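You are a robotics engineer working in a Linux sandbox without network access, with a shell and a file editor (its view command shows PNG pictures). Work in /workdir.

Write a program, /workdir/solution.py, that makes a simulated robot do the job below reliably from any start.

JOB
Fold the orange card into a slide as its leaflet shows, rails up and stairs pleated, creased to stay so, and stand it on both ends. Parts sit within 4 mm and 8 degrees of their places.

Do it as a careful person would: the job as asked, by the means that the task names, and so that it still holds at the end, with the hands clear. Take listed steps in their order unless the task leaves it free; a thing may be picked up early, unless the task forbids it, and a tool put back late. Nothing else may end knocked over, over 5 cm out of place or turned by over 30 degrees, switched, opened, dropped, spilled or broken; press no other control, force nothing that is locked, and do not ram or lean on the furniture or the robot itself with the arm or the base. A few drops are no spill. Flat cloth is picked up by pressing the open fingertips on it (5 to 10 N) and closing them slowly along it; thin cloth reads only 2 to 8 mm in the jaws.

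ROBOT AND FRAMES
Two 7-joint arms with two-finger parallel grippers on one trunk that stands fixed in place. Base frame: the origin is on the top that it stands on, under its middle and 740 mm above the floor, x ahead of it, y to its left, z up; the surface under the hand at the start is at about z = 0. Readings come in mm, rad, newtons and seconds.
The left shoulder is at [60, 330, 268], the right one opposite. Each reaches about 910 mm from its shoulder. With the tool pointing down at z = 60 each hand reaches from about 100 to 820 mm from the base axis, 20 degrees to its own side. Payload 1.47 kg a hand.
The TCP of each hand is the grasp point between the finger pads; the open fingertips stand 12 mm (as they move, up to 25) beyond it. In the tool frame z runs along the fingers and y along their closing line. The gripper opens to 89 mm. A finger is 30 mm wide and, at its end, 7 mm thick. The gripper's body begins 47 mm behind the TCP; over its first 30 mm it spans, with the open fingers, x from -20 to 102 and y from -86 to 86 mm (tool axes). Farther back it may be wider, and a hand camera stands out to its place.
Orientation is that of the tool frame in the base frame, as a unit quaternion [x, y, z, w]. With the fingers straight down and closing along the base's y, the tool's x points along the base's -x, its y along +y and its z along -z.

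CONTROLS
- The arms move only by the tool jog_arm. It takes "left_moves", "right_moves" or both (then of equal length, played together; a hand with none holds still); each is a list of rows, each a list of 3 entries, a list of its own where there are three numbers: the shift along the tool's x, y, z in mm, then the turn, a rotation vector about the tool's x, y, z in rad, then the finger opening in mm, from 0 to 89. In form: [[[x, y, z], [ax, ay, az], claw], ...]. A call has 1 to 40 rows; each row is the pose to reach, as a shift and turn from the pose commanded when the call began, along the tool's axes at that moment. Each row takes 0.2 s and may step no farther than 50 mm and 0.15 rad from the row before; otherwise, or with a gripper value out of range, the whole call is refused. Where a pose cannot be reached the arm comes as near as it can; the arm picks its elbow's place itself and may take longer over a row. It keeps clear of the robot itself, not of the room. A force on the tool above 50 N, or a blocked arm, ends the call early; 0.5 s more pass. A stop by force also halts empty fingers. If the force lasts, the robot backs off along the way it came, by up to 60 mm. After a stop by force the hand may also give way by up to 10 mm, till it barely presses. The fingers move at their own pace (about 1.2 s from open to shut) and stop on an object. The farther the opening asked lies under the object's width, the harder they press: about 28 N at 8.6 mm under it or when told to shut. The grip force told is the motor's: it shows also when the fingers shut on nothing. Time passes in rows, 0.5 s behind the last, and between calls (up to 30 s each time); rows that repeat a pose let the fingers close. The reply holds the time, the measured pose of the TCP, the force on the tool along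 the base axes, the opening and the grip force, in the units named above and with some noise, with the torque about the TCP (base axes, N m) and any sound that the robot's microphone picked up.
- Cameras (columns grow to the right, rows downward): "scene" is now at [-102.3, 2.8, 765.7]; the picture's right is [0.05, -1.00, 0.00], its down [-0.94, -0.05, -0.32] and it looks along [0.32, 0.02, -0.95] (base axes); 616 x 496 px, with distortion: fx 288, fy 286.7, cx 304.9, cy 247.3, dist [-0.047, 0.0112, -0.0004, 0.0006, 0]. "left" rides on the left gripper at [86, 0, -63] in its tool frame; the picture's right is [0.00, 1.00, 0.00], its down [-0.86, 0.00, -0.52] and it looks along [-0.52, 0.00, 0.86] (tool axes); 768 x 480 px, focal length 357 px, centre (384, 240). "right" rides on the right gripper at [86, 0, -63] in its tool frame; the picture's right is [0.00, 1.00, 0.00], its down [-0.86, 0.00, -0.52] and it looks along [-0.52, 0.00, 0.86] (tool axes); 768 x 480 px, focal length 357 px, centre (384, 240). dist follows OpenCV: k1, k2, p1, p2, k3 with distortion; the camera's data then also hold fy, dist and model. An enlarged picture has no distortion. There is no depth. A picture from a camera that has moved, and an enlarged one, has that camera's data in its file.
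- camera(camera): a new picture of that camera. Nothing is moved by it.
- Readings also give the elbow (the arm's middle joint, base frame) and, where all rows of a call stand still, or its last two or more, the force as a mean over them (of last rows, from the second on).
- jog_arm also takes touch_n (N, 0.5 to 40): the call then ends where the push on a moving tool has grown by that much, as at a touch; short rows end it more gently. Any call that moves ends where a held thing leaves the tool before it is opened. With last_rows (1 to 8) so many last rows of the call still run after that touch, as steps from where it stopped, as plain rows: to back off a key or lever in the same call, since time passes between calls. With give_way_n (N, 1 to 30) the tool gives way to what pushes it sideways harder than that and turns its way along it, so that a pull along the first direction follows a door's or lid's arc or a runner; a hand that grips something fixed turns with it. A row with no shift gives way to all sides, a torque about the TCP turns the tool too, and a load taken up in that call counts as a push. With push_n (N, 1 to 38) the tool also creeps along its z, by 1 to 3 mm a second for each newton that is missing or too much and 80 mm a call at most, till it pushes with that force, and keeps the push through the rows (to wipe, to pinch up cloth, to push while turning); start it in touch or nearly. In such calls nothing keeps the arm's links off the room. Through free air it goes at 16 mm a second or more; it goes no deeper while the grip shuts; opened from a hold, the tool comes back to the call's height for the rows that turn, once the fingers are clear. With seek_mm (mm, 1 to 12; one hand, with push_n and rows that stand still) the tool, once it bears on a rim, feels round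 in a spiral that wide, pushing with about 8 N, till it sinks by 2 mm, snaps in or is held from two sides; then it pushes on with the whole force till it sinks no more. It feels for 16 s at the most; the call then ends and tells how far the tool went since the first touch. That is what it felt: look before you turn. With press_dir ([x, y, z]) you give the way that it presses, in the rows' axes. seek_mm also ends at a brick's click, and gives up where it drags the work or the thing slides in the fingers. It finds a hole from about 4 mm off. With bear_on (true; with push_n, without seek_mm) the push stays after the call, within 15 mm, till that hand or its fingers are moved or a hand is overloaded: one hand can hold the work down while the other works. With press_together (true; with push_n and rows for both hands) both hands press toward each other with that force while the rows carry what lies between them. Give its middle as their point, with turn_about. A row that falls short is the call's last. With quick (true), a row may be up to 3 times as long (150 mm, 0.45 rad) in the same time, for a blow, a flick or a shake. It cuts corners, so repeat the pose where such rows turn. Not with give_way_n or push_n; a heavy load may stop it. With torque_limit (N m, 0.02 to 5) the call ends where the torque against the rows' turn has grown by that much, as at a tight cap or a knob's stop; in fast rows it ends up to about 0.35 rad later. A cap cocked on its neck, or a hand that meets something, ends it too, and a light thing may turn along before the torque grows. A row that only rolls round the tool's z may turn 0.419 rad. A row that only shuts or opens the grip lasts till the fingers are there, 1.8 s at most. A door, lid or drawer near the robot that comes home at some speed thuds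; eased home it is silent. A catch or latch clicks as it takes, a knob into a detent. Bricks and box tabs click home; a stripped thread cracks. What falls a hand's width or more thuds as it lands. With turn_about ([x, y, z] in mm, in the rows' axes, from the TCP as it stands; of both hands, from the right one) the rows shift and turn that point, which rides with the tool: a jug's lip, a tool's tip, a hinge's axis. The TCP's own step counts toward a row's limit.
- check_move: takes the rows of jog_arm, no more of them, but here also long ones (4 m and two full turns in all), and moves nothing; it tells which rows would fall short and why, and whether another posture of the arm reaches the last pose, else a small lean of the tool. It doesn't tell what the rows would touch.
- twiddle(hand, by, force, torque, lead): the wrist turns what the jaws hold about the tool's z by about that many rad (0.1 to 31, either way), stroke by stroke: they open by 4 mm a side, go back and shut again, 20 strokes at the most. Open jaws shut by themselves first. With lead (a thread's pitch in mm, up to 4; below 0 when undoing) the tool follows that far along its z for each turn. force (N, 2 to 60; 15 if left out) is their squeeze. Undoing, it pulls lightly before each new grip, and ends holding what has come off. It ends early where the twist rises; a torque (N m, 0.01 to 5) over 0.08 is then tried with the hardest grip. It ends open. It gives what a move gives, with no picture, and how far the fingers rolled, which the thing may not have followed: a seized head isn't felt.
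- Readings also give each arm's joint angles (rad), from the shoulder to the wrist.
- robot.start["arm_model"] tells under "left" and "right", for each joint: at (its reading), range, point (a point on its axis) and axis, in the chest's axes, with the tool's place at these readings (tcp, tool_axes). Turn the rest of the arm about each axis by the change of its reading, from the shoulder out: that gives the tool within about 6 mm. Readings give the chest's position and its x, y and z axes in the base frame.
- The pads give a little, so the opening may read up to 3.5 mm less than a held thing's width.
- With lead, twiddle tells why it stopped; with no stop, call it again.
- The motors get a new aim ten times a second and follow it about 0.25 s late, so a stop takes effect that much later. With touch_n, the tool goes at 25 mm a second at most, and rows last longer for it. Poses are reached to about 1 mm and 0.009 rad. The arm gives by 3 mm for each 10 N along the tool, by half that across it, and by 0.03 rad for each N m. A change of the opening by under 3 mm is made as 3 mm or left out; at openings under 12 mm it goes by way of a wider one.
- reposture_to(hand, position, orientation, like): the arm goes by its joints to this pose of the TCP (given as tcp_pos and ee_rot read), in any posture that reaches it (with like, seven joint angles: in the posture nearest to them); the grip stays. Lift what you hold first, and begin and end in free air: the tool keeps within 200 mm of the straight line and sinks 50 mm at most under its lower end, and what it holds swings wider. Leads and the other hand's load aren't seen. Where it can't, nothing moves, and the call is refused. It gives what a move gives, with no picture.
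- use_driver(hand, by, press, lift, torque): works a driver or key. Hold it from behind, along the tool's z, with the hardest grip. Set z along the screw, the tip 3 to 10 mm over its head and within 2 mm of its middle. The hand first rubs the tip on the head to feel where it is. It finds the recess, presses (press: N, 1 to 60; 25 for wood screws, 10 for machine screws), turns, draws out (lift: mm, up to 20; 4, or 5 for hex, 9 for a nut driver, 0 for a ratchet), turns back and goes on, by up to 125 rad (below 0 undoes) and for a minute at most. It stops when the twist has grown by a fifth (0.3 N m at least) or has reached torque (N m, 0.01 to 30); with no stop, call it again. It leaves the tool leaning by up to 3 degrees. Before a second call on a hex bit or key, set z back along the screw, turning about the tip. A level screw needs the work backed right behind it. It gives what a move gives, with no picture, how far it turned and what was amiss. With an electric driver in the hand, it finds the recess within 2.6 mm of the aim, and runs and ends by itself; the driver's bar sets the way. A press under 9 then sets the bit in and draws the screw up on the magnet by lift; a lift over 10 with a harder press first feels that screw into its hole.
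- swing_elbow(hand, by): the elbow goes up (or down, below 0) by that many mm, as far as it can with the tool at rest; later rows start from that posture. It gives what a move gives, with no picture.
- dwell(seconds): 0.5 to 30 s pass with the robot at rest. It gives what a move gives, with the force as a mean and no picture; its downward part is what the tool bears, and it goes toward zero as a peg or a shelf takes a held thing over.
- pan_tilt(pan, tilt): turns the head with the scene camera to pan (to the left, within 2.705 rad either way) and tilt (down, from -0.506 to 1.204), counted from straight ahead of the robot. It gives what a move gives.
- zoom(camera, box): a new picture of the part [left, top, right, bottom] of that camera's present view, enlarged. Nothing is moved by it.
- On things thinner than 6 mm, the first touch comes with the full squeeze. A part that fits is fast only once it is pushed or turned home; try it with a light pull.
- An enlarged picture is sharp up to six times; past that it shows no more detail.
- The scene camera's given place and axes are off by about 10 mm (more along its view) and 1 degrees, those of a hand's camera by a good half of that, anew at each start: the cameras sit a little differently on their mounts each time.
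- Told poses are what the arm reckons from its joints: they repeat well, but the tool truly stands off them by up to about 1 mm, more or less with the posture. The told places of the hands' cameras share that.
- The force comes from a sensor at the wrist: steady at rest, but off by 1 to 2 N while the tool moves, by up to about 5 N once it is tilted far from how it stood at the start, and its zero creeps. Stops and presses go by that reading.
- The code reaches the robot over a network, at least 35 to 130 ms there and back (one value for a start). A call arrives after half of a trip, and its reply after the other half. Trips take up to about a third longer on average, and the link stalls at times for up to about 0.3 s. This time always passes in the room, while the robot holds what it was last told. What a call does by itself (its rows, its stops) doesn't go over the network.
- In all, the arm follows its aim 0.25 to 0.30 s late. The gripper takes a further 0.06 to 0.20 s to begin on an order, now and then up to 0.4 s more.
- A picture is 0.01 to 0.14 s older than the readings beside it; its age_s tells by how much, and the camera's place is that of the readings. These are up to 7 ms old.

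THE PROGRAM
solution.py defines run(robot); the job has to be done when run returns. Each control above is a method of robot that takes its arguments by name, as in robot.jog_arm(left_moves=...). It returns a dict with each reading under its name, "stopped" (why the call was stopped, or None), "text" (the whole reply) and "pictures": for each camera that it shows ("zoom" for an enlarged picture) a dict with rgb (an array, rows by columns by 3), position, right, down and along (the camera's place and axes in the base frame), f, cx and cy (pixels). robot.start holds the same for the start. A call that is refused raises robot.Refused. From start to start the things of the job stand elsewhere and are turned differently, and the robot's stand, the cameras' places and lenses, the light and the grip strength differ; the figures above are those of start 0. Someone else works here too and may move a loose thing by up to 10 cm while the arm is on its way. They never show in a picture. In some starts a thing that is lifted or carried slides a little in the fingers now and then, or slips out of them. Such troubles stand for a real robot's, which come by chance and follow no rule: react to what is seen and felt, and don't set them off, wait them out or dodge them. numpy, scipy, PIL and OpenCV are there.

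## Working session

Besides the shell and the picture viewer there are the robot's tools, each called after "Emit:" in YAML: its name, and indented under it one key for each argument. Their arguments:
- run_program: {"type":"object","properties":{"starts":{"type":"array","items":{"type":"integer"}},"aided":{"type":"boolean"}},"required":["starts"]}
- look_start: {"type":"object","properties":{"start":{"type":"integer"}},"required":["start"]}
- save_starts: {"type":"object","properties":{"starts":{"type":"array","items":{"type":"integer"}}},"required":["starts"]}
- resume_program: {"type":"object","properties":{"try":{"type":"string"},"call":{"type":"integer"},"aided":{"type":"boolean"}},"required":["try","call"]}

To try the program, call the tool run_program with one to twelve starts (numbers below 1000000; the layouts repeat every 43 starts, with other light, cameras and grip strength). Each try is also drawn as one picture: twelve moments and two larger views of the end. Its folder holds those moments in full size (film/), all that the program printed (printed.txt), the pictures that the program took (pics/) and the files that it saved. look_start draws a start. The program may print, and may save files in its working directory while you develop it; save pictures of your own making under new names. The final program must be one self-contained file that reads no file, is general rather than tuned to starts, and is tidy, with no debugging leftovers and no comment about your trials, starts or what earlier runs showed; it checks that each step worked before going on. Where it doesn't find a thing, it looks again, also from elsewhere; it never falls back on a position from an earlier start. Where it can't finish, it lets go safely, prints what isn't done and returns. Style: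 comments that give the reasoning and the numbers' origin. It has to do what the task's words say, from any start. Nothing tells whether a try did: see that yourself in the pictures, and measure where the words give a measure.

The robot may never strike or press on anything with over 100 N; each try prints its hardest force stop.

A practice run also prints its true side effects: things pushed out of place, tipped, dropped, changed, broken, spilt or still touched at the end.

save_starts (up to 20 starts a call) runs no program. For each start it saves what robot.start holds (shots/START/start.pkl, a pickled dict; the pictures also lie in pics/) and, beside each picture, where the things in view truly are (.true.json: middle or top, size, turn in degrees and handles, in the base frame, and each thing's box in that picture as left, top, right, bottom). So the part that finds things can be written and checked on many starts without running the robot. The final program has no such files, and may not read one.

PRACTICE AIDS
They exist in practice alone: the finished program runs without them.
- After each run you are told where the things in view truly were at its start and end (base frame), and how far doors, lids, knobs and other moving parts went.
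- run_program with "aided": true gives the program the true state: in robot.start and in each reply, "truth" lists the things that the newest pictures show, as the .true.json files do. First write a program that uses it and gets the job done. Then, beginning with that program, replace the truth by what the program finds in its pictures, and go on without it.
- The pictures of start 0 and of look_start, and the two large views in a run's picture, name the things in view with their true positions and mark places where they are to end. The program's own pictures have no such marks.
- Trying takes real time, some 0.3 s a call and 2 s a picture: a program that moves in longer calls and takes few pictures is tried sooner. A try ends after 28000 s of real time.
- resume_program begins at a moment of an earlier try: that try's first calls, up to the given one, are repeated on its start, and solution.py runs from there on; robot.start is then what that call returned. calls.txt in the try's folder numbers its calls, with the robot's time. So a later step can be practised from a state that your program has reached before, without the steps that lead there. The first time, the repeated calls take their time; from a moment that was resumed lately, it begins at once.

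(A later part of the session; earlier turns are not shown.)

Emit:
run_program:
  starts: [172,173,174,175,178,179,180,182,183,184,185,202]

```text
start 172: the program ran to its end; ended at 676 s after 344 calls; force stops 0; side effects: none; picture: runs/090_start172/film.png
truly, at the start (base frame, mm): orange card slide middle [161.0, -23.0, 1.0], turned -69.0 degrees; slide leaflet middle [401.0, 15.0, 133.0], turned -84.0 degrees; orange card slide bottom riser middle [252.0, -255.0, 1.0], turned to -0.0 degrees (shut -94.0, open 0.0); orange card slide lower tread middle [242.0, -229.0, 1.0], turned to -0.0 degrees (shut 94.0, open 0.0); orange card slide middle riser middle [232.0, -203.0, 1.0], turned to -0.0 degrees (shut -94.0, open 0.0); orange card slide upper tread middle [221.0, -177.0, 1.0], turned to -0.0 degrees (shut 94.0, open 0.0); orange card slide top riser middle [211.0, -151.0, 1.0], turned to -0.0 degrees (shut -94.0, open 0.0); orange card slide platform middle [198.0, -118.0, 1.0], turned to -0.0 degrees (shut -42.0, open 0.0); orange card slide far rail middle [191.0, -12.0, 1.0], turned to 0.0 degrees (shut 92.0, open 0.0); orange card slide near rail middle [131.0, -35.0, 1.0], turned to 0.0 degrees (shut 92.0, open 0.0)
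truly, at the end (base frame, mm): orange card slide middle [87.0, -207.0, 48.0], turned 1.0 degrees; water chute middle [438.0, -667.0, 48.0], turned -90.0 degrees; beaded lane line middle [375.0, -675.0, 23.0], turned -90.0 degrees; wooden parts holder middle [410.0, -675.0, 44.0], turned -90.0 degrees
truly, parts that move: orange card slide bottom riser turns from -94 (shut) to 0 (open) degrees: -0 at the start, -140 to 0.3 on the way, -83.4 at the end; orange card slide lower tread turns from 94 (shut) to 0 (open) degrees: -0 at the start, -0.2 to 149.8 on the way, 88.3 at the end; orange card slide middle riser turns from -94 (shut) to 0 (open) degrees: -0 at the start, -140 to 1.2 on the way, -82.9 at the end; orange card slide upper tread turns from 94 (shut) to 0 (open) degrees: -0 at the start, -3.3 to 153.7 on the way, 88.2 at the end; orange card slide top riser turns from -94 (shut) to 0 (open) degrees: -0 at the start, -140 to -0 on the way, -82.6 at the end; orange card slide platform turns from -42 (shut) to 0 (open) degrees: -0 at the start, -86.2 to -0 on the way, -48 at the end; orange card slide far rail turns from 92 (shut) to 0 (open) degrees: 0 at the start, -0.1 to 148.3 on the way, 88.4 at the end; orange card slide near rail turns from 92 (shut) to 0 (open) degrees: 0 at the start, 0 to 148.5 on the way, 88.5 at the end
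The slide stands on both ends.
The top riser is folded by 82 degrees where the leaflet shows 94.
The middle riser is folded by 82 degrees where the leaflet shows 94.
The bottom riser is folded by 83 degrees where the leaflet shows 94.

start 173: the program ran to its end; ended at 814 s after 421 calls; force stops 0; side effects: none; picture: runs/090_start173/film.png
truly, at the start (base frame, mm): orange card slide middle [136.0, 42.0, 1.0], turned -124.0 degrees; slide leaflet middle [429.0, -17.0, 133.0], turned -107.0 degrees; orange card slide far rail middle [163.0, 23.0, 1.0], turned to 0.0 degrees (shut 92.0, open 0.0)
truly, at the end (base frame, mm): orange card slide middle [345.0, 430.0, 48.0], turned -175.0 degrees; water chute middle [438.0, -667.0, 48.0], turned -90.0 degrees; orange card slide near rail middle [347.0, 455.0, 55.0], turned to 87.0 degrees (shut 92.0, open 0.0); orange card slide platform middle [259.0, 422.0, 91.0], turned to -47.6 degrees (shut -42.0, open 0.0); orange card slide far rail middle [351.0, 406.0, 55.0], turned to 86.6 degrees (shut 92.0, open 0.0); beaded lane line middle [375.0, -675.0, 23.0], turned -90.0 degrees; wooden parts holder middle [410.0, -675.0, 44.0], turned -90.0 degrees; orange card slide top riser middle [239.0, 420.0, 72.0], turned to -82.9 degrees (shut -94.0, open 0.0)
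truly, parts that move: orange card slide far rail turns from 92 (shut) to 0 (open) degrees: 0 at the start, -1.1 to 145.5 on the way, 86.6 at the end; orange card slide near rail turns from 92 (shut) to 0 (open) degrees: 0 at the start, -0.1 to 146.2 on the way, 87 at the end; orange card slide platform turns from -42 (shut) to 0 (open) degrees: -0 at the start, -86.2 to -0 on the way, -47.6 at the end; orange card slide top riser turns from -94 (shut) to 0 (open) degrees: -0 at the start, -140 to 0.1 on the way, -82.9 at the end; orange card slide upper tread turns from 94 (shut) to 0 (open) degrees: -0 at the start, -3.4 to 155.3 on the way, 89.2 at the end; orange card slide bottom riser turns from -94 (shut) to 0 (open) degrees: -0 at the start, -140 to 0.4 on the way, -83.4 at the end; orange card slide lower tread turns from 94 (shut) to 0 (open) degrees: -0 at the start, -0.2 to 148.9 on the way, 87.8 at the end; orange card slide middle riser turns from -94 (shut) to 0 (open) degrees: -0 at the start, -140 to 1.4 on the way, -83.1 at the end
The slide stands on both ends.
The top riser is folded by 83 degrees where the leaflet shows 94.
The middle riser is folded by 83 degrees where the leaflet shows 94.
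The bottom riser is folded by 83 degrees where the leaflet shows 94.

start 174: the program ran to its end; ended at 871 s after 410 calls; force stops 0; side effects: none; picture: runs/090_start174/film.png
truly, at the start (base frame, mm): orange card slide middle [139.0, -27.0, 1.0], turned -73.0 degrees; orange card slide bottom riser middle [212.0, -267.0, 1.0], turned to -0.0 degrees (shut -94.0, open 0.0); orange card slide lower tread middle [204.0, -240.0, 1.0], turned to -0.0 degrees (shut 94.0, open 0.0); orange card slide middle riser middle [196.0, -213.0, 1.0], turned to -0.0 degrees (shut -94.0, open 0.0); slide leaflet middle [375.0, 1.0, 133.0], turned -107.0 degrees; orange card slide upper tread middle [188.0, -186.0, 1.0], turned to -0.0 degrees (shut 94.0, open 0.0); orange card slide top riser middle [179.0, -159.0, 1.0], turned to -0.0 degrees (shut -94.0, open 0.0); tower staircase middle [275.0, -600.0, 35.0], turned -90.0 degrees; water chute middle [438.0, -667.0, 48.0], turned -90.0 degrees; orange card slide platform middle [169.0, -125.0, 1.0], turned to -0.0 degrees (shut -42.0, open 0.0); wooden parts holder middle [410.0, -675.0, 44.0], turned -90.0 degrees; beaded lane line middle [375.0, -675.0, 23.0], turned -90.0 degrees
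truly, at the end (base frame, mm): orange card slide middle [208.0, 426.0, 48.0], turned -80.0 degrees; water chute middle [438.0, -667.0, 48.0], turned -90.0 degrees; beaded lane line middle [375.0, -675.0, 23.0], turned -90.0 degrees; wooden parts holder middle [410.0, -675.0, 44.0], turned -90.0 degrees
truly, parts that move: orange card slide bottom riser turns from -94 (shut) to 0 (open) degrees: -0 at the start, -140 to 0.3 on the way, -83.4 at the end; orange card slide lower tread turns from 94 (shut) to 0 (open) degrees: -0 at the start, -41.2 to 148.4 on the way, 87 at the end; orange card slide middle riser turns from -94 (shut) to 0 (open) degrees: -0 at the start, -140 to 0.1 on the way, -83.3 at the end; orange card slide upper tread turns from 94 (shut) to 0 (open) degrees: -0 at the start, -4 to 150.5 on the way, 88.9 at the end; orange card slide top riser turns from -94 (shut) to 0 (open) degrees: -0 at the start, -140 to 0.5 on the way, -83.1 at the end; orange card slide platform turns from -42 (shut) to 0 (open) degrees: -0 at the start, -85.7 to -0 on the way, -47.3 at the end; orange card slide far rail turns from 92 (shut) to 0 (open) degrees: 0 at the start, 0 to 149 on the way, 85.7 at the end; orange card slide near rail turns from 92 (shut) to 0 (open) degrees: 0 at the start, -0.2 to 148.6 on the way, 88.5 at the end
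The slide stands on both ends.
The top riser is folded by 82 degrees where the leaflet shows 94.
The middle riser is folded by 84 degrees where the leaflet shows 94.
The bottom riser is folded by 83 degrees where the leaflet shows 94.

start 175: the program ran to its end; ended at 696 s after 339 calls; force stops 0; side effects: none; picture: runs/090_start175/film.png
truly, at the start (base frame, mm): orange card slide middle [144.0, -26.0, 1.0], turned -92.0 degrees; slide leaflet middle [467.0, -60.0, 133.0], turned -82.0 degrees; orange card slide bottom riser middle [135.0, -276.0, 1.0], turned to -0.0 degrees (shut -94.0, open 0.0); orange card slide lower tread middle [136.0, -248.0, 1.0], turned to -0.0 degrees (shut 94.0, open 0.0); tower staircase middle [275.0, -600.0, 35.0], turned -90.0 degrees; water chute middle [438.0, -667.0, 48.0], turned -90.0 degrees; orange card slide middle riser middle [137.0, -220.0, 1.0], turned to -0.0 degrees (shut -94.0, open 0.0); orange card slide upper tread middle [138.0, -192.0, 1.0], turned to -0.0 degrees (shut 94.0, open 0.0); orange card slide top riser middle [139.0, -164.0, 1.0], turned to -0.0 degrees (shut -94.0, open 0.0); wooden parts holder middle [410.0, -675.0, 44.0], turned -90.0 degrees; beaded lane line middle [375.0, -675.0, 23.0], turned -90.0 degrees; orange card slide platform middle [141.0, -128.0, 1.0], turned to -0.0 degrees (shut -42.0, open 0.0)
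truly, at the end (base frame, mm): orange card slide middle [354.0, 282.0, 48.0], turned 168.0 degrees; water chute middle [438.0, -667.0, 48.0], turned -90.0 degrees; beaded lane line middle [375.0, -675.0, 23.0], turned -90.0 degrees; wooden parts holder middle [410.0, -675.0, 44.0], turned -90.0 degrees
truly, parts that move: orange card slide bottom riser turns from -94 (shut) to 0 (open) degrees: -0 at the start, -140 to 0.5 on the way, -83.4 at the end; orange card slide lower tread turns from 94 (shut) to 0 (open) degrees: -0 at the start, -0.1 to 148 on the way, 87.3 at the end; orange card slide middle riser turns from -94 (shut) to 0 (open) degrees: -0 at the start, -140 to 1 on the way, -82.7 at the end; orange card slide upper tread turns from 94 (shut) to 0 (open) degrees: -0 at the start, -4.3 to 155.6 on the way, 89.8 at the end; orange card slide top riser turns from -94 (shut) to 0 (open) degrees: -0 at the start, -139.7 to -0 on the way, -82 at the end; orange card slide platform turns from -42 (shut) to 0 (open) degrees: -0 at the start, -86.4 to -0 on the way, -47.9 at the end; orange card slide far rail turns from 92 (shut) to 0 (open) degrees: 0 at the start, -0.8 to 144.2 on the way, 85.8 at the end; orange card slide near rail turns from 92 (shut) to 0 (open) degrees: 0 at the start, -0.3 to 146.7 on the way, 87.4 at the end
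The slide stands on both ends.
The top riser is folded by 82 degrees where the leaflet shows 94.
The middle riser is folded by 82 degrees where the leaflet shows 94.
The bottom riser is folded by 83 degrees where the leaflet shows 94.

start 178: the program ran to its end; ended at 869 s after 417 calls; force stops 0; side effects: none; picture: runs/090_start178/film.png
truly, at the start (base frame, mm): orange card slide middle [146.0, 121.0, 1.0], turned -115.0 degrees; slide leaflet middle [463.0, -61.0, 133.0], turned -93.0 degrees; orange card slide far rail middle [175.0, 106.0, 1.0], turned to 0.0 degrees (shut 92.0, open 0.0)
truly, at the end (base frame, mm): orange card slide middle [211.0, 374.0, 48.0], turned -67.0 degrees; water chute middle [438.0, -567.0, 48.0], turned -90.0 degrees; beaded lane line middle [375.0, -575.0, 23.0], turned -90.0 degrees; wooden parts holder middle [410.0, -575.0, 44.0], turned -90.0 degrees; slide tower middle [275.0, -580.0, 41.0], turned -90.0 degrees
truly, parts that move: orange card slide far rail turns from 92 (shut) to 0 (open) degrees: 0 at the start, -1.1 to 149.5 on the way, 89.2 at the end; orange card slide near rail turns from 92 (shut) to 0 (open) degrees: 0 at the start, -0.1 to 146.8 on the way, 87.5 at the end; orange card slide platform turns from -42 (shut) to 0 (open) degrees: -0 at the start, -86.4 to 0.9 on the way, -47.3 at the end; orange card slide top riser turns from -94 (shut) to 0 (open) degrees: -0 at the start, -139.5 to -0 on the way, -82.3 at the end; orange card slide upper tread turns from 94 (shut) to 0 (open) degrees: -0 at the start, -4.6 to 152.1 on the way, 87.8 at the end; orange card slide middle riser turns from -94 (shut) to 0 (open) degrees: -0 at the start, -140 to 1 on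 the way, -83 at the end; orange card slide lower tread turns from 94 (shut) to 0 (open) degrees: -0 at the start, -0.2 to 149.7 on the way, 88.3 at the end; orange card slide bottom riser turns from -94 (shut) to 0 (open) degrees: -0 at the start, -140 to 0.3 on the way, -83.4 at the end
The slide stands on both ends.
The top riser is folded by 83 degrees where the leaflet shows 94.
The middle riser is folded by 83 degrees where the leaflet shows 94.
The bottom riser is folded by 84 degrees where the leaflet shows 94.

start 179: the program ran to its end; ended at 1066 s after 542 calls; force stops 1, the hardest at 56 N; side effects: none; picture: runs/090_start179/film.png
truly, at the start (base frame, mm): orange card slide middle [124.0, 27.0, 1.0], turned -117.0 degrees; slide leaflet middle [366.0, -76.0, 133.0], turned -80.0 degrees
truly, at the end (base frame, mm): orange card slide middle [587.0, 302.0, 48.0], turned 72.0 degrees; water chute middle [438.0, -567.0, 48.0], turned -90.0 degrees; orange card slide platform middle [613.0, 384.0, 92.0], turned to -47.5 degrees (shut -42.0, open 0.0); orange card slide top riser middle [619.0, 403.0, 73.0], turned to -83.2 degrees (shut -94.0, open 0.0); beaded lane line middle [375.0, -575.0, 23.0], turned -90.0 degrees; wooden parts holder middle [410.0, -575.0, 44.0], turned -90.0 degrees; orange card slide upper tread middle [623.0, 416.0, 58.0], turned to 88.5 degrees (shut 94.0, open 0.0); orange card slide middle riser middle [628.0, 429.0, 43.0], turned to -83.3 degrees (shut -94.0, open 0.0); slide tower middle [275.0, -580.0, 41.0], turned -90.0 degrees
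truly, parts that move: orange card slide far rail turns from 92 (shut) to 0 (open) degrees: 0 at the start, -0.7 to 147 on the way, 87.5 at the end; orange card slide near rail turns from 92 (shut) to 0 (open) degrees: 0 at the start, 0 to 146.5 on the way, 87.2 at the end; orange card slide platform turns from -42 (shut) to 0 (open) degrees: -0 at the start, -86.1 to 0.5 on the way, -47.5 at the end; orange card slide top riser turns from -94 (shut) to 0 (open) degrees: -0 at the start, -140 to -0 on the way, -83.2 at the end; orange card slide upper tread turns from 94 (shut) to 0 (open) degrees: -0 at the start, -3.3 to 154 on the way, 88.5 at the end; orange card slide middle riser turns from -94 (shut) to 0 (open) degrees: -0 at the start, -140 to 1.5 on the way, -83.3 at the end; orange card slide lower tread turns from 94 (shut) to 0 (open) degrees: -0 at the start, -0.2 to 148.7 on the way, 87.2 at the end; orange card slide bottom riser turns from -94 (shut) to 0 (open) degrees: -0 at the start, -140 to 0.2 on the way, -83.4 at the end
Trouble: the card does not get to the edge.
The slide stands on both ends.
The top riser is folded by 83 degrees where the leaflet shows 94.
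The middle riser is folded by 83 degrees where the leaflet shows 94.
The bottom riser is folded by 83 degrees where the leaflet shows 94.

start 180: the program ran to its end; ended at 777 s after 394 calls; force stops 0; side effects: none; picture: runs/090_start180/film.png
truly, at the start (base frame, mm): orange card slide middle [109.0, 43.0, 1.0], turned -104.0 degrees; slide leaflet middle [348.0, -21.0, 133.0], turned -103.0 degrees
truly, at the end (base frame, mm): orange card slide middle [216.0, 448.0, 49.0], turned -83.0 degrees; water chute middle [388.0, -617.0, 48.0], turned -90.0 degrees; wooden parts holder middle [360.0, -625.0, 44.0], turned -90.0 degrees; beaded lane line middle [325.0, -625.0, 23.0], turned -90.0 degrees; orange card slide far rail middle [240.0, 455.0, 56.0], turned to 87.3 degrees (shut 92.0, open 0.0)
truly, parts that move: orange card slide far rail turns from 92 (shut) to 0 (open) degrees: 0 at the start, 0 to 146.5 on the way, 87.3 at the end; orange card slide platform turns from -42 (shut) to 0 (open) degrees: -0 at the start, -85.9 to 0.1 on the way, -47.8 at the end; orange card slide near rail turns from 92 (shut) to 0 (open) degrees: 0 at the start, -0.2 to 148.6 on the way, 88.6 at the end; orange card slide upper tread turns from 94 (shut) to 0 (open) degrees: -0 at the start, -3.1 to 152.4 on the way, 87.4 at the end; orange card slide middle riser turns from -94 (shut) to 0 (open) degrees: -0 at the start, -140 to 1.5 on the way, -83.3 at the end; orange card slide top riser turns from -94 (shut) to 0 (open) degrees: -0 at the start, -140 to -0 on the way, -83.1 at the end; orange card slide lower tread turns from 94 (shut) to 0 (open) degrees: -0 at the start, -0.2 to 149.2 on the way, 88.1 at the end; orange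 card slide bottom riser turns from -94 (shut) to 0 (open) degrees: -0 at the start, -140 to 1.1 on the way, -83.4 at the end
The slide stands on both ends.
The top riser is folded by 83 degrees where the leaflet shows 94.
The middle riser is folded by 83 degrees where the leaflet shows 94.
The bottom riser is folded by 83 degrees where the leaflet shows 94.

start 182: the program ran to its end; ended at 735 s after 353 calls; force stops 0; side effects: none; picture: runs/090_start182/film.png
truly, at the start (base frame, mm): orange card slide middle [120.0, -80.0, 1.0], turned -82.0 degrees; slide leaflet middle [410.0, -19.0, 133.0], turned -90.0 degrees; water chute middle [438.0, -717.0, 48.0], turned -90.0 degrees; wooden parts holder middle [410.0, -725.0, 44.0], turned -90.0 degrees; beaded lane line middle [375.0, -725.0, 23.0], turned -90.0 degrees; slide tower middle [275.0, -730.0, 41.0], turned -90.0 degrees; orange card slide bottom riser middle [154.0, -328.0, 1.0], turned to -0.0 degrees (shut -94.0, open 0.0); orange card slide lower tread middle [150.0, -300.0, 1.0], turned to -0.0 degrees (shut 94.0, open 0.0); orange card slide middle riser middle [147.0, -272.0, 1.0], turned to -0.0 degrees (shut -94.0, open 0.0); wire ladder middle [283.0, -805.0, 24.0], turned -90.0 degrees; orange card slide upper tread middle [143.0, -244.0, 1.0], turned to -0.0 degrees (shut 94.0, open 0.0)
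truly, at the end (base frame, mm): orange card slide middle [78.0, -494.0, 48.0], turned -107.0 degrees; water chute middle [438.0, -717.0, 48.0], turned -90.0 degrees
truly, parts that move: orange card slide bottom riser turns from -94 (shut) to 0 (open) degrees: -0 at the start, -140 to 0.9 on the way, -83.4 at the end; orange card slide lower tread turns from 94 (shut) to 0 (open) degrees: -0 at the start, -0.1 to 153.8 on the way, 90.3 at the end; orange card slide middle riser turns from -94 (shut) to 0 (open) degrees: -0 at the start, -140 to 1.8 on the way, -83.2 at the end; orange card slide upper tread turns from 94 (shut) to 0 (open) degrees: -0 at the start, -2.8 to 153.6 on the way, 87.8 at the end; orange card slide far rail turns from 92 (shut) to 0 (open) degrees: 0 at the start, -1.5 to 155.7 on the way, 92.9 at the end; orange card slide platform turns from -42 (shut) to 0 (open) degrees: -0 at the start, -85.5 to -0 on the way, -48.4 at the end; orange card slide top riser turns from -94 (shut) to 0 (open) degrees: -0 at the start, -140 to -0 on the way, -82.9 at the end; orange card slide near rail turns from 92 (shut) to 0 (open) degrees: 0 at the start, -0.5 to 145.3 on the way, 86.5 at the end
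The slide stands on both ends.
The top riser is folded by 82 degrees where the leaflet shows 94.
The middle riser is folded by 82 degrees where the leaflet shows 94.
The bottom riser is folded by 83 degrees where the leaflet shows 94.
The right rail is folded by 77 degrees where the leaflet shows 92.

start 183: the program ran to its end; ended at 830 s after 379 calls; force stops 0; side effects: none; picture: runs/090_start183/film.png
truly, at the start (base frame, mm): orange card slide middle [133.0, -7.0, 1.0], turned -70.0 degrees; slide leaflet middle [360.0, -171.0, 133.0], turned -80.0 degrees; orange card slide bottom riser middle [218.0, -243.0, 1.0], turned to -0.0 degrees (shut -94.0, open 0.0); orange card slide far rail middle [164.0, 3.0, 1.0], turned to 0.0 degrees (shut 92.0, open 0.0); orange card slide lower tread middle [209.0, -216.0, 1.0], turned to -0.0 degrees (shut 94.0, open 0.0); orange card slide middle riser middle [199.0, -190.0, 1.0], turned to -0.0 degrees (shut -94.0, open 0.0); orange card slide upper tread middle [189.0, -164.0, 1.0], turned to -0.0 degrees (shut 94.0, open 0.0); orange card slide top riser middle [180.0, -137.0, 1.0], turned to -0.0 degrees (shut -94.0, open 0.0); orange card slide platform middle [168.0, -103.0, 1.0], turned to -0.0 degrees (shut -42.0, open 0.0); orange card slide near rail middle [103.0, -19.0, 1.0], turned to 0.0 degrees (shut 92.0, open 0.0)
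truly, at the end (base frame, mm): orange card slide middle [521.0, 103.0, 47.0], turned 27.0 degrees; water chute middle [438.0, -667.0, 48.0], turned -90.0 degrees; beaded lane line middle [375.0, -675.0, 23.0], turned -90.0 degrees; wooden parts holder middle [410.0, -675.0, 44.0], turned -90.0 degrees
truly, parts that move: orange card slide bottom riser turns from -94 (shut) to 0 (open) degrees: -0 at the start, -140 to 0.6 on the way, -80 at the end; orange card slide far rail turns from 92 (shut) to 0 (open) degrees: 0 at the start, 0 to 147.4 on the way, 87.8 at the end; orange card slide lower tread turns from 94 (shut) to 0 (open) degrees: -0 at the start, -0.3 to 148.7 on the way, 70.2 at the end; orange card slide middle riser turns from -94 (shut) to 0 (open) degrees: -0 at the start, -140 to 0.5 on the way, -82.7 at the end; orange card slide upper tread turns from 94 (shut) to 0 (open) degrees: -0 at the start, -4.4 to 172 on the way, 98.9 at the end; orange card slide top riser turns from -94 (shut) to 0 (open) degrees: -0 at the start, -140 to -0 on the way, -81.9 at the end; orange card slide platform turns from -42 (shut) to 0 (open) degrees: -0 at the start, -86.3 to -0 on the way, -47.3 at the end; orange card slide near rail turns from 92 (shut) to 0 (open) degrees: 0 at the start, -1.1 to 146.6 on the way, 87.3 at the end
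The slide stands on both ends.
The top riser is folded by 81 degrees where the leaflet shows 94.
The middle riser is folded by 82 degrees where the leaflet shows 94.
The lower tread is folded by 70 degrees where the leaflet shows 94.
The bottom riser is folded by 80 degrees where the leaflet shows 94.

start 184: the simulator could not run this start; take another

start 185: the program ran to its end; ended at 797 s after 397 calls; force stops 0; side effects: none; picture: runs/090_start185/film.png
truly, at the start (base frame, mm): orange card slide middle [109.0, 47.0, 1.0], turned -106.0 degrees; slide leaflet middle [422.0, 103.0, 133.0], turned -108.0 degrees
truly, at the end (base frame, mm): orange card slide middle [238.0, -267.0, 49.0], turned 55.0 degrees; water chute middle [388.0, -617.0, 48.0], turned -90.0 degrees; wooden parts holder middle [360.0, -625.0, 44.0], turned -90.0 degrees; beaded lane line middle [325.0, -625.0, 23.0], turned -90.0 degrees
truly, parts that move: orange card slide far rail turns from 92 (shut) to 0 (open) degrees: 0 at the start, -0.1 to 145.8 on the way, 86.8 at the end; orange card slide platform turns from -42 (shut) to 0 (open) degrees: -0 at the start, -86.2 to 0.7 on the way, -47.9 at the end; orange card slide near rail turns from 92 (shut) to 0 (open) degrees: 0 at the start, -0.2 to 147.5 on the way, 87.8 at the end; orange card slide upper tread turns from 94 (shut) to 0 (open) degrees: -0 at the start, -2.8 to 150.8 on the way, 86.9 at the end; orange card slide top riser turns from -94 (shut) to 0 (open) degrees: -0 at the start, -140 to -0 on the way, -83.1 at the end; orange card slide middle riser turns from -94 (shut) to 0 (open) degrees: -0 at the start, -140 to 0.3 on the way, -83.3 at the end; orange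 card slide lower tread turns from 94 (shut) to 0 (open) degrees: -0 at the start, -0.4 to 147.2 on the way, 86.6 at the end; orange card slide bottom riser turns from -94 (shut) to 0 (open) degrees: -0 at the start, -140 to 0.2 on the way, -83.4 at the end
The slide stands on both ends.
The top riser is folded by 82 degrees where the leaflet shows 94.
The middle riser is folded by 84 degrees where the leaflet shows 94.
The lower tread is folded by 86 degrees where the leaflet shows 94.
The bottom riser is folded by 82 degrees where the leaflet shows 94.

start 202: the program ran to its end; ended at 823 s after 382 calls; force stops 0; side effects: none; picture: runs/090_start202/film.png
truly, at the start (base frame, mm): orange card slide middle [222.0, 311.0, 1.0], turned 52.0 degrees; slide leaflet middle [352.0, 52.0, 133.0], turned -155.0 degrees; orange card slide bottom riser middle [375.0, 509.0, 1.0], turned to -0.0 degrees (shut -94.0, open 0.0); orange card slide lower tread middle [358.0, 487.0, 1.0], turned to -0.0 degrees (shut 94.0, open 0.0); orange card slide middle riser middle [341.0, 465.0, 1.0], turned to -0.0 degrees (shut -94.0, open 0.0); orange card slide upper tread middle [323.0, 443.0, 1.0], turned to -0.0 degrees (shut 94.0, open 0.0); orange card slide top riser middle [306.0, 421.0, 1.0], turned to -0.0 degrees (shut -94.0, open 0.0); orange card slide platform middle [284.0, 392.0, 1.0], turned to -0.0 degrees (shut -42.0, open 0.0); orange card slide near rail middle [248.0, 292.0, 1.0], turned to 0.0 degrees (shut 92.0, open 0.0); orange card slide far rail middle [197.0, 332.0, 1.0], turned to 0.0 degrees (shut 92.0, open 0.0)
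truly, at the end (base frame, mm): orange card slide middle [479.0, 352.0, 48.0], turned 51.0 degrees; orange card slide platform middle [534.0, 419.0, 91.0], turned to -47.9 degrees (shut -42.0, open 0.0); orange card slide top riser middle [547.0, 434.0, 73.0], turned to -82.4 degrees (shut -94.0, open 0.0); orange card slide upper tread middle [555.0, 445.0, 58.0], turned to 88.5 degrees (shut 94.0, open 0.0); orange card slide middle riser middle [564.0, 455.0, 42.0], turned to -83.3 degrees (shut -94.0, open 0.0); orange card slide far rail middle [457.0, 365.0, 56.0], turned to 86.9 degrees (shut 92.0, open 0.0); orange card slide lower tread middle [573.0, 467.0, 28.0], turned to 87.7 degrees (shut 94.0, open 0.0); orange card slide near rail middle [495.0, 334.0, 56.0], turned to 90.3 degrees (shut 92.0, open 0.0)
truly, parts that move: orange card slide bottom riser turns from -94 (shut) to 0 (open) degrees: -0 at the start, -140 to 0.6 on the way, -83.4 at the end; orange card slide lower tread turns from 94 (shut) to 0 (open) degrees: -0 at the start, -0.2 to 148.7 on the way, 87.7 at the end; orange card slide middle riser turns from -94 (shut) to 0 (open) degrees: -0 at the start, -140 to 1.7 on the way, -83.3 at the end; orange card slide upper tread turns from 94 (shut) to 0 (open) degrees: -0 at the start, -4.6 to 153.2 on the way, 88.5 at the end; orange card slide top riser turns from -94 (shut) to 0 (open) degrees: -0 at the start, -139.1 to -0 on the way, -82.4 at the end; orange card slide platform turns from -42 (shut) to 0 (open) degrees: -0 at the start, -86.1 to 0.3 on the way, -47.9 at the end; orange card slide near rail turns from 92 (shut) to 0 (open) degrees: 0 at the start, 0 to 151.2 on the way, 90.3 at the end; orange card slide far rail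 turns from 92 (shut) to 0 (open) degrees: 0 at the start, -0.6 to 146 on the way, 86.9 at the end
The slide stands on both ends.
The top riser is folded by 82 degrees where the leaflet shows 94.
The middle riser is folded by 83 degrees where the leaflet shows 94.
The bottom riser is folded by 83 degrees where the leaflet shows 94.
```

```bash
cd /workdir; ls; wc -l src/*.py solution.py; ls runs | tail -20
```

```text
__pycache__
dev
pics
runs
shots
solution.py
src
src_068
start0
   115 src/a_geom.py
    50 src/b_card.py
   114 src/c_arm.py
   106 src/d_room.py
   222 src/e_view.py
   255 src/f_rig.py
   212 src/g_plan.py
   211 src/h_fetch.py
   379 src/i_fold.py
   133 src/j_stand.py
   100 src/k_job.py
  1897 solution.py
  3794 total
085_start152
085_start153
085_start154
085_start157
085_start198
086_start133
087_start133
088_start133
089_start133
090_start172
090_start173
090_start174
090_start175
090_start178
090_start179
090_start180
090_start182
090_start183
090_start185
090_start202
```

```bash
cd /workdir; cat runs/090_start179/printed.txt; grep -n -i "stop\|force" runs/090_start179/calls.txt | head -40; wc -l runs/090_start179/calls.txt; ls runs/090_start179 runs/090_start179/film
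```

```text
Trouble: the card does not get to the edge.
The slide stands on both ends.
The top riser is folded by 83 degrees where the leaflet shows 94.
The middle riser is folded by 83 degrees where the leaflet shows 94.
The bottom riser is folded by 83 degrees where the leaflet shows 94.
542 runs/090_start179/calls.txt
runs/090_start179:
calls.txt
film
film.png
pics
printed.txt
solution.py

runs/090_start179/film:
00_0s.png
01_30s.png
02_72s.png
03_157s.png
04_274s.png
05_347s.png
06_388s.png
07_426s.png
08_510s.png
09_728s.png
10_909s.png
11_1066s.png
```

```bash
cd /workdir; cat src/a_geom.py src/b_card.py src/c_arm.py
```

```text
"""Fold the orange card into a slide and stand it on the table.

The flat card cannot be pinched off the table, so one hand shoves it until the chute's foot juts over the
table's open edge, where the first hand takes it by its faces. It is folded in the air, in the leaflet's
order: the second hand raises both rails and bends the platform, keeps hold of the platform while the first
hand pleats the stairs, and stands the slide on a free spot. Before and after each step a model of the card
is fitted to the pictures.

The card's three risers bend no farther than 140 degrees and spring back to 84, 10 short of the leaflet's drawing,
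so they are bent to that stop and the slide is set down in a way that opens them least.

Lengths are in mm, fold angles in degrees, all other angles in rad. Poses are 4 x 4 matrices.
"""
import itertools
from contextlib import suppress

import cv2
import numpy as np
from scipy import ndimage
from scipy.linalg import block_diag
from scipy.spatial.transform import Rotation

SIDES = ('left', 'right')
X, Y, Z = np.eye(3)


class Trouble(Exception):
    """A step did not work out."""


class Missed(Trouble):
    """The fingers shut on nothing."""


class NoWay(Trouble):
    """An arm cannot get where it should; nothing has gone wrong with the card."""


# ------------------------------------------------------------------------------------------------ poses

def unit(v):
    v = np.asarray(v, float)
    return v / np.linalg.norm(v, axis=-1, keepdims=True)


def pose(rot=np.eye(3), at=(0, 0, 0)):
    rot, at = np.asarray(rot, float), np.asarray(at, float)
    out = np.zeros(np.broadcast_shapes(rot.shape[:-2], at.shape[:-1]) + (4, 4))
    out[..., :3, :3], out[..., :3, 3], out[..., 3, 3] = rot, at, 1
    return out


def shift(x=0., y=0., z=0.):
    return pose(at=np.stack(np.broadcast_arrays(x, y, z), -1))


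def turn(axis, angle, through=(0, 0, 0)):
    """A turn by angle (a number or an array of them) about the line along axis through a point."""
    vectors = np.multiply.outer(angle, unit(axis))
    rot = Rotation.from_rotvec(vectors.reshape(-1, 3)).as_matrix().reshape(vectors.shape + (3,))
    return pose(rot, through - rot @ np.asarray(through, float))


def twist(v):
    """The pose made of a shift v[:3] and a rotation vector v[3:]."""
    return pose(Rotation.from_rotvec(v[..., 3:]).as_matrix(), v[..., :3])


def rotvec(frame):
    return Rotation.from_matrix(frame[..., :3, :3]).as_rotvec()


def inv(frame):
    rot = np.swapaxes(frame[..., :3, :3], -1, -2)
    return pose(rot, -(rot @ frame[..., :3, 3:])[..., 0])


def apply(frame, points):
    return points @ np.swapaxes(frame[..., :3, :3], -1, -2) + frame[..., None, :3, 3]


def apart(a, b):
    """Distance and angle between two poses."""
    step = inv(a) @ b
    return np.linalg.norm(step[..., :3, 3], axis=-1), np.linalg.norm(rotvec(step), axis=-1)


def route(poses, mm=30., rad=.12):
    """Straight legs through the poses, cut into short steps; the first pose is left out."""
    steps = []
    for a, b in zip(poses, poses[1:]):
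        far, wide = apart(a, b)
        count = int(max(1, np.ceil(far.max() / mm), np.ceil(wide.max() / rad)))
        spin = rotvec(inv(a) @ b)
        for s in np.arange(1, count + 1) / count:
            steps.append(pose(at=s * (b - a)[..., :3, 3]) @ a @ pose(Rotation.from_rotvec(s * spin).as_matrix()))
    return steps


def on_table(x, y, yaw, z=0.):
    return shift(x, y, z) @ turn(Z, yaw)


def heading(frame):
    return np.arctan2(frame[..., 1, 0], frame[..., 0, 0])


def wrap(angle):
    return (angle + np.pi) % (2 * np.pi) - np.pi


def at_height(frame, z):
    return shift(z=z - frame[..., 2, 3]) @ frame


# ------------------------------------------------------------------------------------------------- card
# The card's frame lies in its mid-plane: x runs from the chute's foot to the stairs' foot and z stands on
# the printed face. Sizes were measured in enlarged pictures. A fold counts positive towards the printed face.

THICK, HALF, RAIL = 1.8, 24., 17.                # thickness, half the strip's width, a rail's height
CUTS = (0., 160., 204., 232., 260., 288., 316., 344.)     # the chute's foot, six creases, the stairs' foot
# Panel 0 is the chute, 1 the platform, 2 to 6 the stairs, 7 and 8 the rails at +y and -y. Fold i turns panel i + 1.
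PANELS = [np.array([[a, -HALF, 0], [b, -HALF, 0], [b, HALF, 0], [a, HALF, 0]]) for a, b in zip(CUTS, CUTS[1:])]
PANELS += [np.array([[3, s * HALF, 0], [156, s * HALF, 0], [149, s * (HALF + RAIL), 0], [15, s * (HALF + RAIL), 0]])[::s]
           for s in (1, -1)]
CREASES = [((x, 0, 0), -Y) for x in CUTS[1:-1]] + [((0, s * HALF, 0), s * X) for s in (1, -1)]
RAIL_FOLD = {1: 6, -1: 7}
CHUTE, PLATFORM = 0, 1
FOLD_NAMES = ('platform', 'top riser', 'upper tread', 'middle riser', 'lower tread', 'bottom riser',
              'left rail', 'right rail')
LEAFLET = np.array([-42., -94., 94., -94., 94., -94., 92., 92.])        # the finished slide's folds
FLAT = np.zeros(8)
ACROSS = np.arange(8) < 6                        # the folds that run across the strip


def panel_frames(folds, anchor=CHUTE):
    """For each panel the pose that takes it from the flat card to the folded one; the anchor stays put."""
    frames = [np.eye(4)]
    for i, (point, axis) in enumerate(CREASES):
        frames.append(frames[i if i < 6 else 0] @ turn(axis, np.radians(folds[i]), point))
    return inv(frames[anchor]) @ np.array(frames)


def rim_points(step):
    """Points along every panel's rim: panel, place, direction of the rim and outward direction."""
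    rows = []
    for index, corners in enumerate(PANELS):
        for a, b in zip(corners, np.roll(corners, -1, 0)):
            count = max(1, round(np.linalg.norm(b - a) / step))
            along = unit(b - a)
            rows += [(index, a + (b - a) * (k + .5) / count, along, np.cross(along, Z)) for k in range(count)]
    return [np.array(column) for column in zip(*rows)]


def card_balls(folds, anchor=CHUTE):
    """Balls (x, y, z, radius) that stand for the card when a way is checked."""
    panel, place, _, _ = rim_points(45.)
    points = apply(panel_frames(folds, anchor)[panel], place[:, None])[:, 0]
    return np.c_[points, np.full(len(points), 10.)]


def moved(frame, balls):
    return np.c_[apply(frame, balls[:, :3]), balls[:, 3]]


# --------------------------------------------------------------------------------------- arms and hands

def tip(gap):
    """How far the fingertips stand beyond the TCP: they swing on 55 mm links (12 mm open, 24.5 mm shut)."""
    return np.sqrt(55 ** 2 - (gap / 2 - 9) ** 2) - 29.9


def fingers_at(point, along, camera, gap=THICK):
    """The tool's pose with the fingertips at point, the fingers along along and the camera towards camera."""
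    return pose(np.c_[camera, np.cross(along, camera), along], point - tip(gap) * np.asarray(along))


FINGER_BALLS = 8


def hand_balls(gap):
    """Balls in the tool's frame that cover the gripper as pictures show it; the fingers' come first."""
    y, z = gap / 2, tip(gap)
    pairs = [(-8, y + 4, z - 6, 7), (8, y + 4, z - 6, 7), (0, y + 7, z - 22, 15), (0, y + 13, z - 46, 16),
             (0, 42 + .28 * gap, -62, 20), (0, 22, -80, 33), (0, 20, -120, 37)]
    return np.array([(x, s * y, z, r) for x, y, z, r in pairs for s in (1, -1)]
                    + [(94, 0, -77, 29), (60, 0, -105, 22), (-45, 0, -98, 26), (0, 0, -165, 44)])


# Balls on the right arm's links: (joint that carries it, x, y, z, radius), from the shoulder with all joints at zero.
# The left arm is its mirror image.
LINK_BALLS = np.array([(1, 0, 0, 0, 56), (1, 0, 88, 0, 56), (1, 0, 88, 55, 54), (1, 0, 75, 105, 52), (1, 0, 15, 125, 56),
                       (1, 0, 0, 175, 52), (2, 15, -15, 230, 56),
                       (3, 52, 25, 293, 50), (3, 52, -55, 293, 52), (3, -5, -50, 365, 48), (3, -25, 0, 390, 52),
                       (3, -25, 0, 445, 50),
                       (4, -25, 0, 505, 50), (4, -25, 0, 570, 55), (4, -25, 38, 635, 45), (4, -25, -38, 635, 45),
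                       (5, -101, 0, 625, 45), (5, -101, 0, 670, 45)])
SHOULDER, UPPER_ARM, WRIST = 5, 7, 14       # so many balls make the shoulder and the upper arm; here the wrist begins
JOINT_ROOM = .08                # kept free at both ends of each joint's range


class Arm:
    """Kinematics of one arm from robot.start, for many postures at once."""

    def __init__(self, start, side):
        model = start['arm_model'][side]
        frame = pose(np.transpose(start['chest axes']), start['chest position'])
        points, axes = [], []
        for point, axis, reading in zip(model['point'], model['axis'], model['at']):
            points.append(apply(frame, np.array([point]))[0])
            axes.append(unit(frame[:3, :3] @ axis))
            frame = frame @ turn(axis, -reading, point)
        self.points, self.axes = np.array(points), np.array(axes)
        self.zero = frame @ pose(Rotation.from_matrix(np.transpose(model['tool_axes'])).as_matrix(), model['tcp'])
        self.low, self.high = np.transpose(model['range'])
        self.centres = self.points[1] + LINK_BALLS[:, 1:4] * (1, 1 if side == 'right' else -1, 1)
        self.cross = np.array([np.cross(np.eye(3), axis) for axis in self.axes])

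    def links(self, q):
        q = np.asarray(q)[..., None, None]
        rot = np.eye(3) + np.sin(q) * self.cross + (1 - np.cos(q)) * (self.cross @ self.cross)
        frames = pose(rot, self.points - (rot @ self.points[:, :, None])[..., 0])
        for i in range(1, 7):
            frames[..., i, :, :] = frames[..., i - 1, :, :] @ frames[..., i, :, :]
        return frames

    def tool(self, q):
        return self.links(q)[..., 6, :, :] @ self.zero

    def seeds(self, count, random):
        return random.uniform(self.low + .3, self.high - .3, (count, 7))

    def room(self, q):
        """How far each joint may still go."""
        return np.minimum(q - self.low, self.high - q) - JOINT_ROOM

    def solve(self, goal, q, rounds):
        """Least-motion steps from q towards goal, as jog_arm takes them. Gives the postures and the miss in mm."""
        for count in range(rounds + 1):
            frames = self.links(q)
            tool = frames[..., 6, :, :] @ self.zero
            spin = np.cross(tool[..., :3, :3], goal[..., :3, :3], axis=-2).sum(-1) / 2
            error = np.concatenate([(goal - tool)[..., :3, 3] / 300, spin], -1)     # 300 mm weigh as much as 1 rad
            if count == rounds:
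                flipped = (tool[..., :3, :3] * goal[..., :3, :3]).sum((-1, -2)) < 1
                return q, 300 * (np.linalg.norm(error, axis=-1) + flipped)
            axes = (frames[..., :3, :3] @ self.axes[:, :, None])[..., 0]
            levers = tool[..., None, :3, 3] - apply(frames, self.points[:, None])[..., 0, :]
            rates = np.concatenate([np.cross(axes, levers) / 300, axes], -1)
            damping = (1e-4 + .05 * (error ** 2).sum(-1))[..., None, None] * np.eye(6)
            step = (rates @ np.linalg.solve(np.swapaxes(rates, -1, -2) @ rates + damping, error[..., None]))[..., 0]
            q = np.clip(q + step / np.maximum(1, abs(step).max(-1, keepdims=True) / .4), self.low, self.high)

    def track(self, q, path):
        """The postures (path's steps, starts, 7) in which the tool follows path from each of q, and how much
        room is left to the joints' ends; that is negative where it cannot follow, or only by a sudden swing."""
        postures, room = [], np.full(len(q), np.inf)
        for goal in path:
            new, miss = self.solve(goal, q, 3)
            room = np.minimum(room, self.room(new).min(-1))
            room[(miss > 1) | (abs(new - q).max(-1) > .5)] = -1
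            postures.append(q := new)
        return np.array(postures), room

    def balls(self, q, carried):
        """Centres and radii of the balls on the links, followed by those that ride on the tool."""
        frames = self.links(q)
        own = apply(frames[..., LINK_BALLS[:, 0], :, :], self.centres[:, None])[..., 0, :]
        riding = apply(frames[..., 6, :, :] @ self.zero, carried[:, :3])
        return np.concatenate([own, riding], -2), np.r_[LINK_BALLS[:, 4], carried[:, 3]]


def ball_gaps(centres, radii, others, other_radii):
    """The smallest gap between two sets of balls."""
    squares = ((centres ** 2).sum(-1)[..., None] + (others ** 2).sum(-1)[..., None, :]
               - 2 * centres @ np.swapaxes(others, -1, -2))
    return (np.sqrt(np.maximum(squares, 0)) - radii[:, None] - other_radii).min((-1, -2))
```

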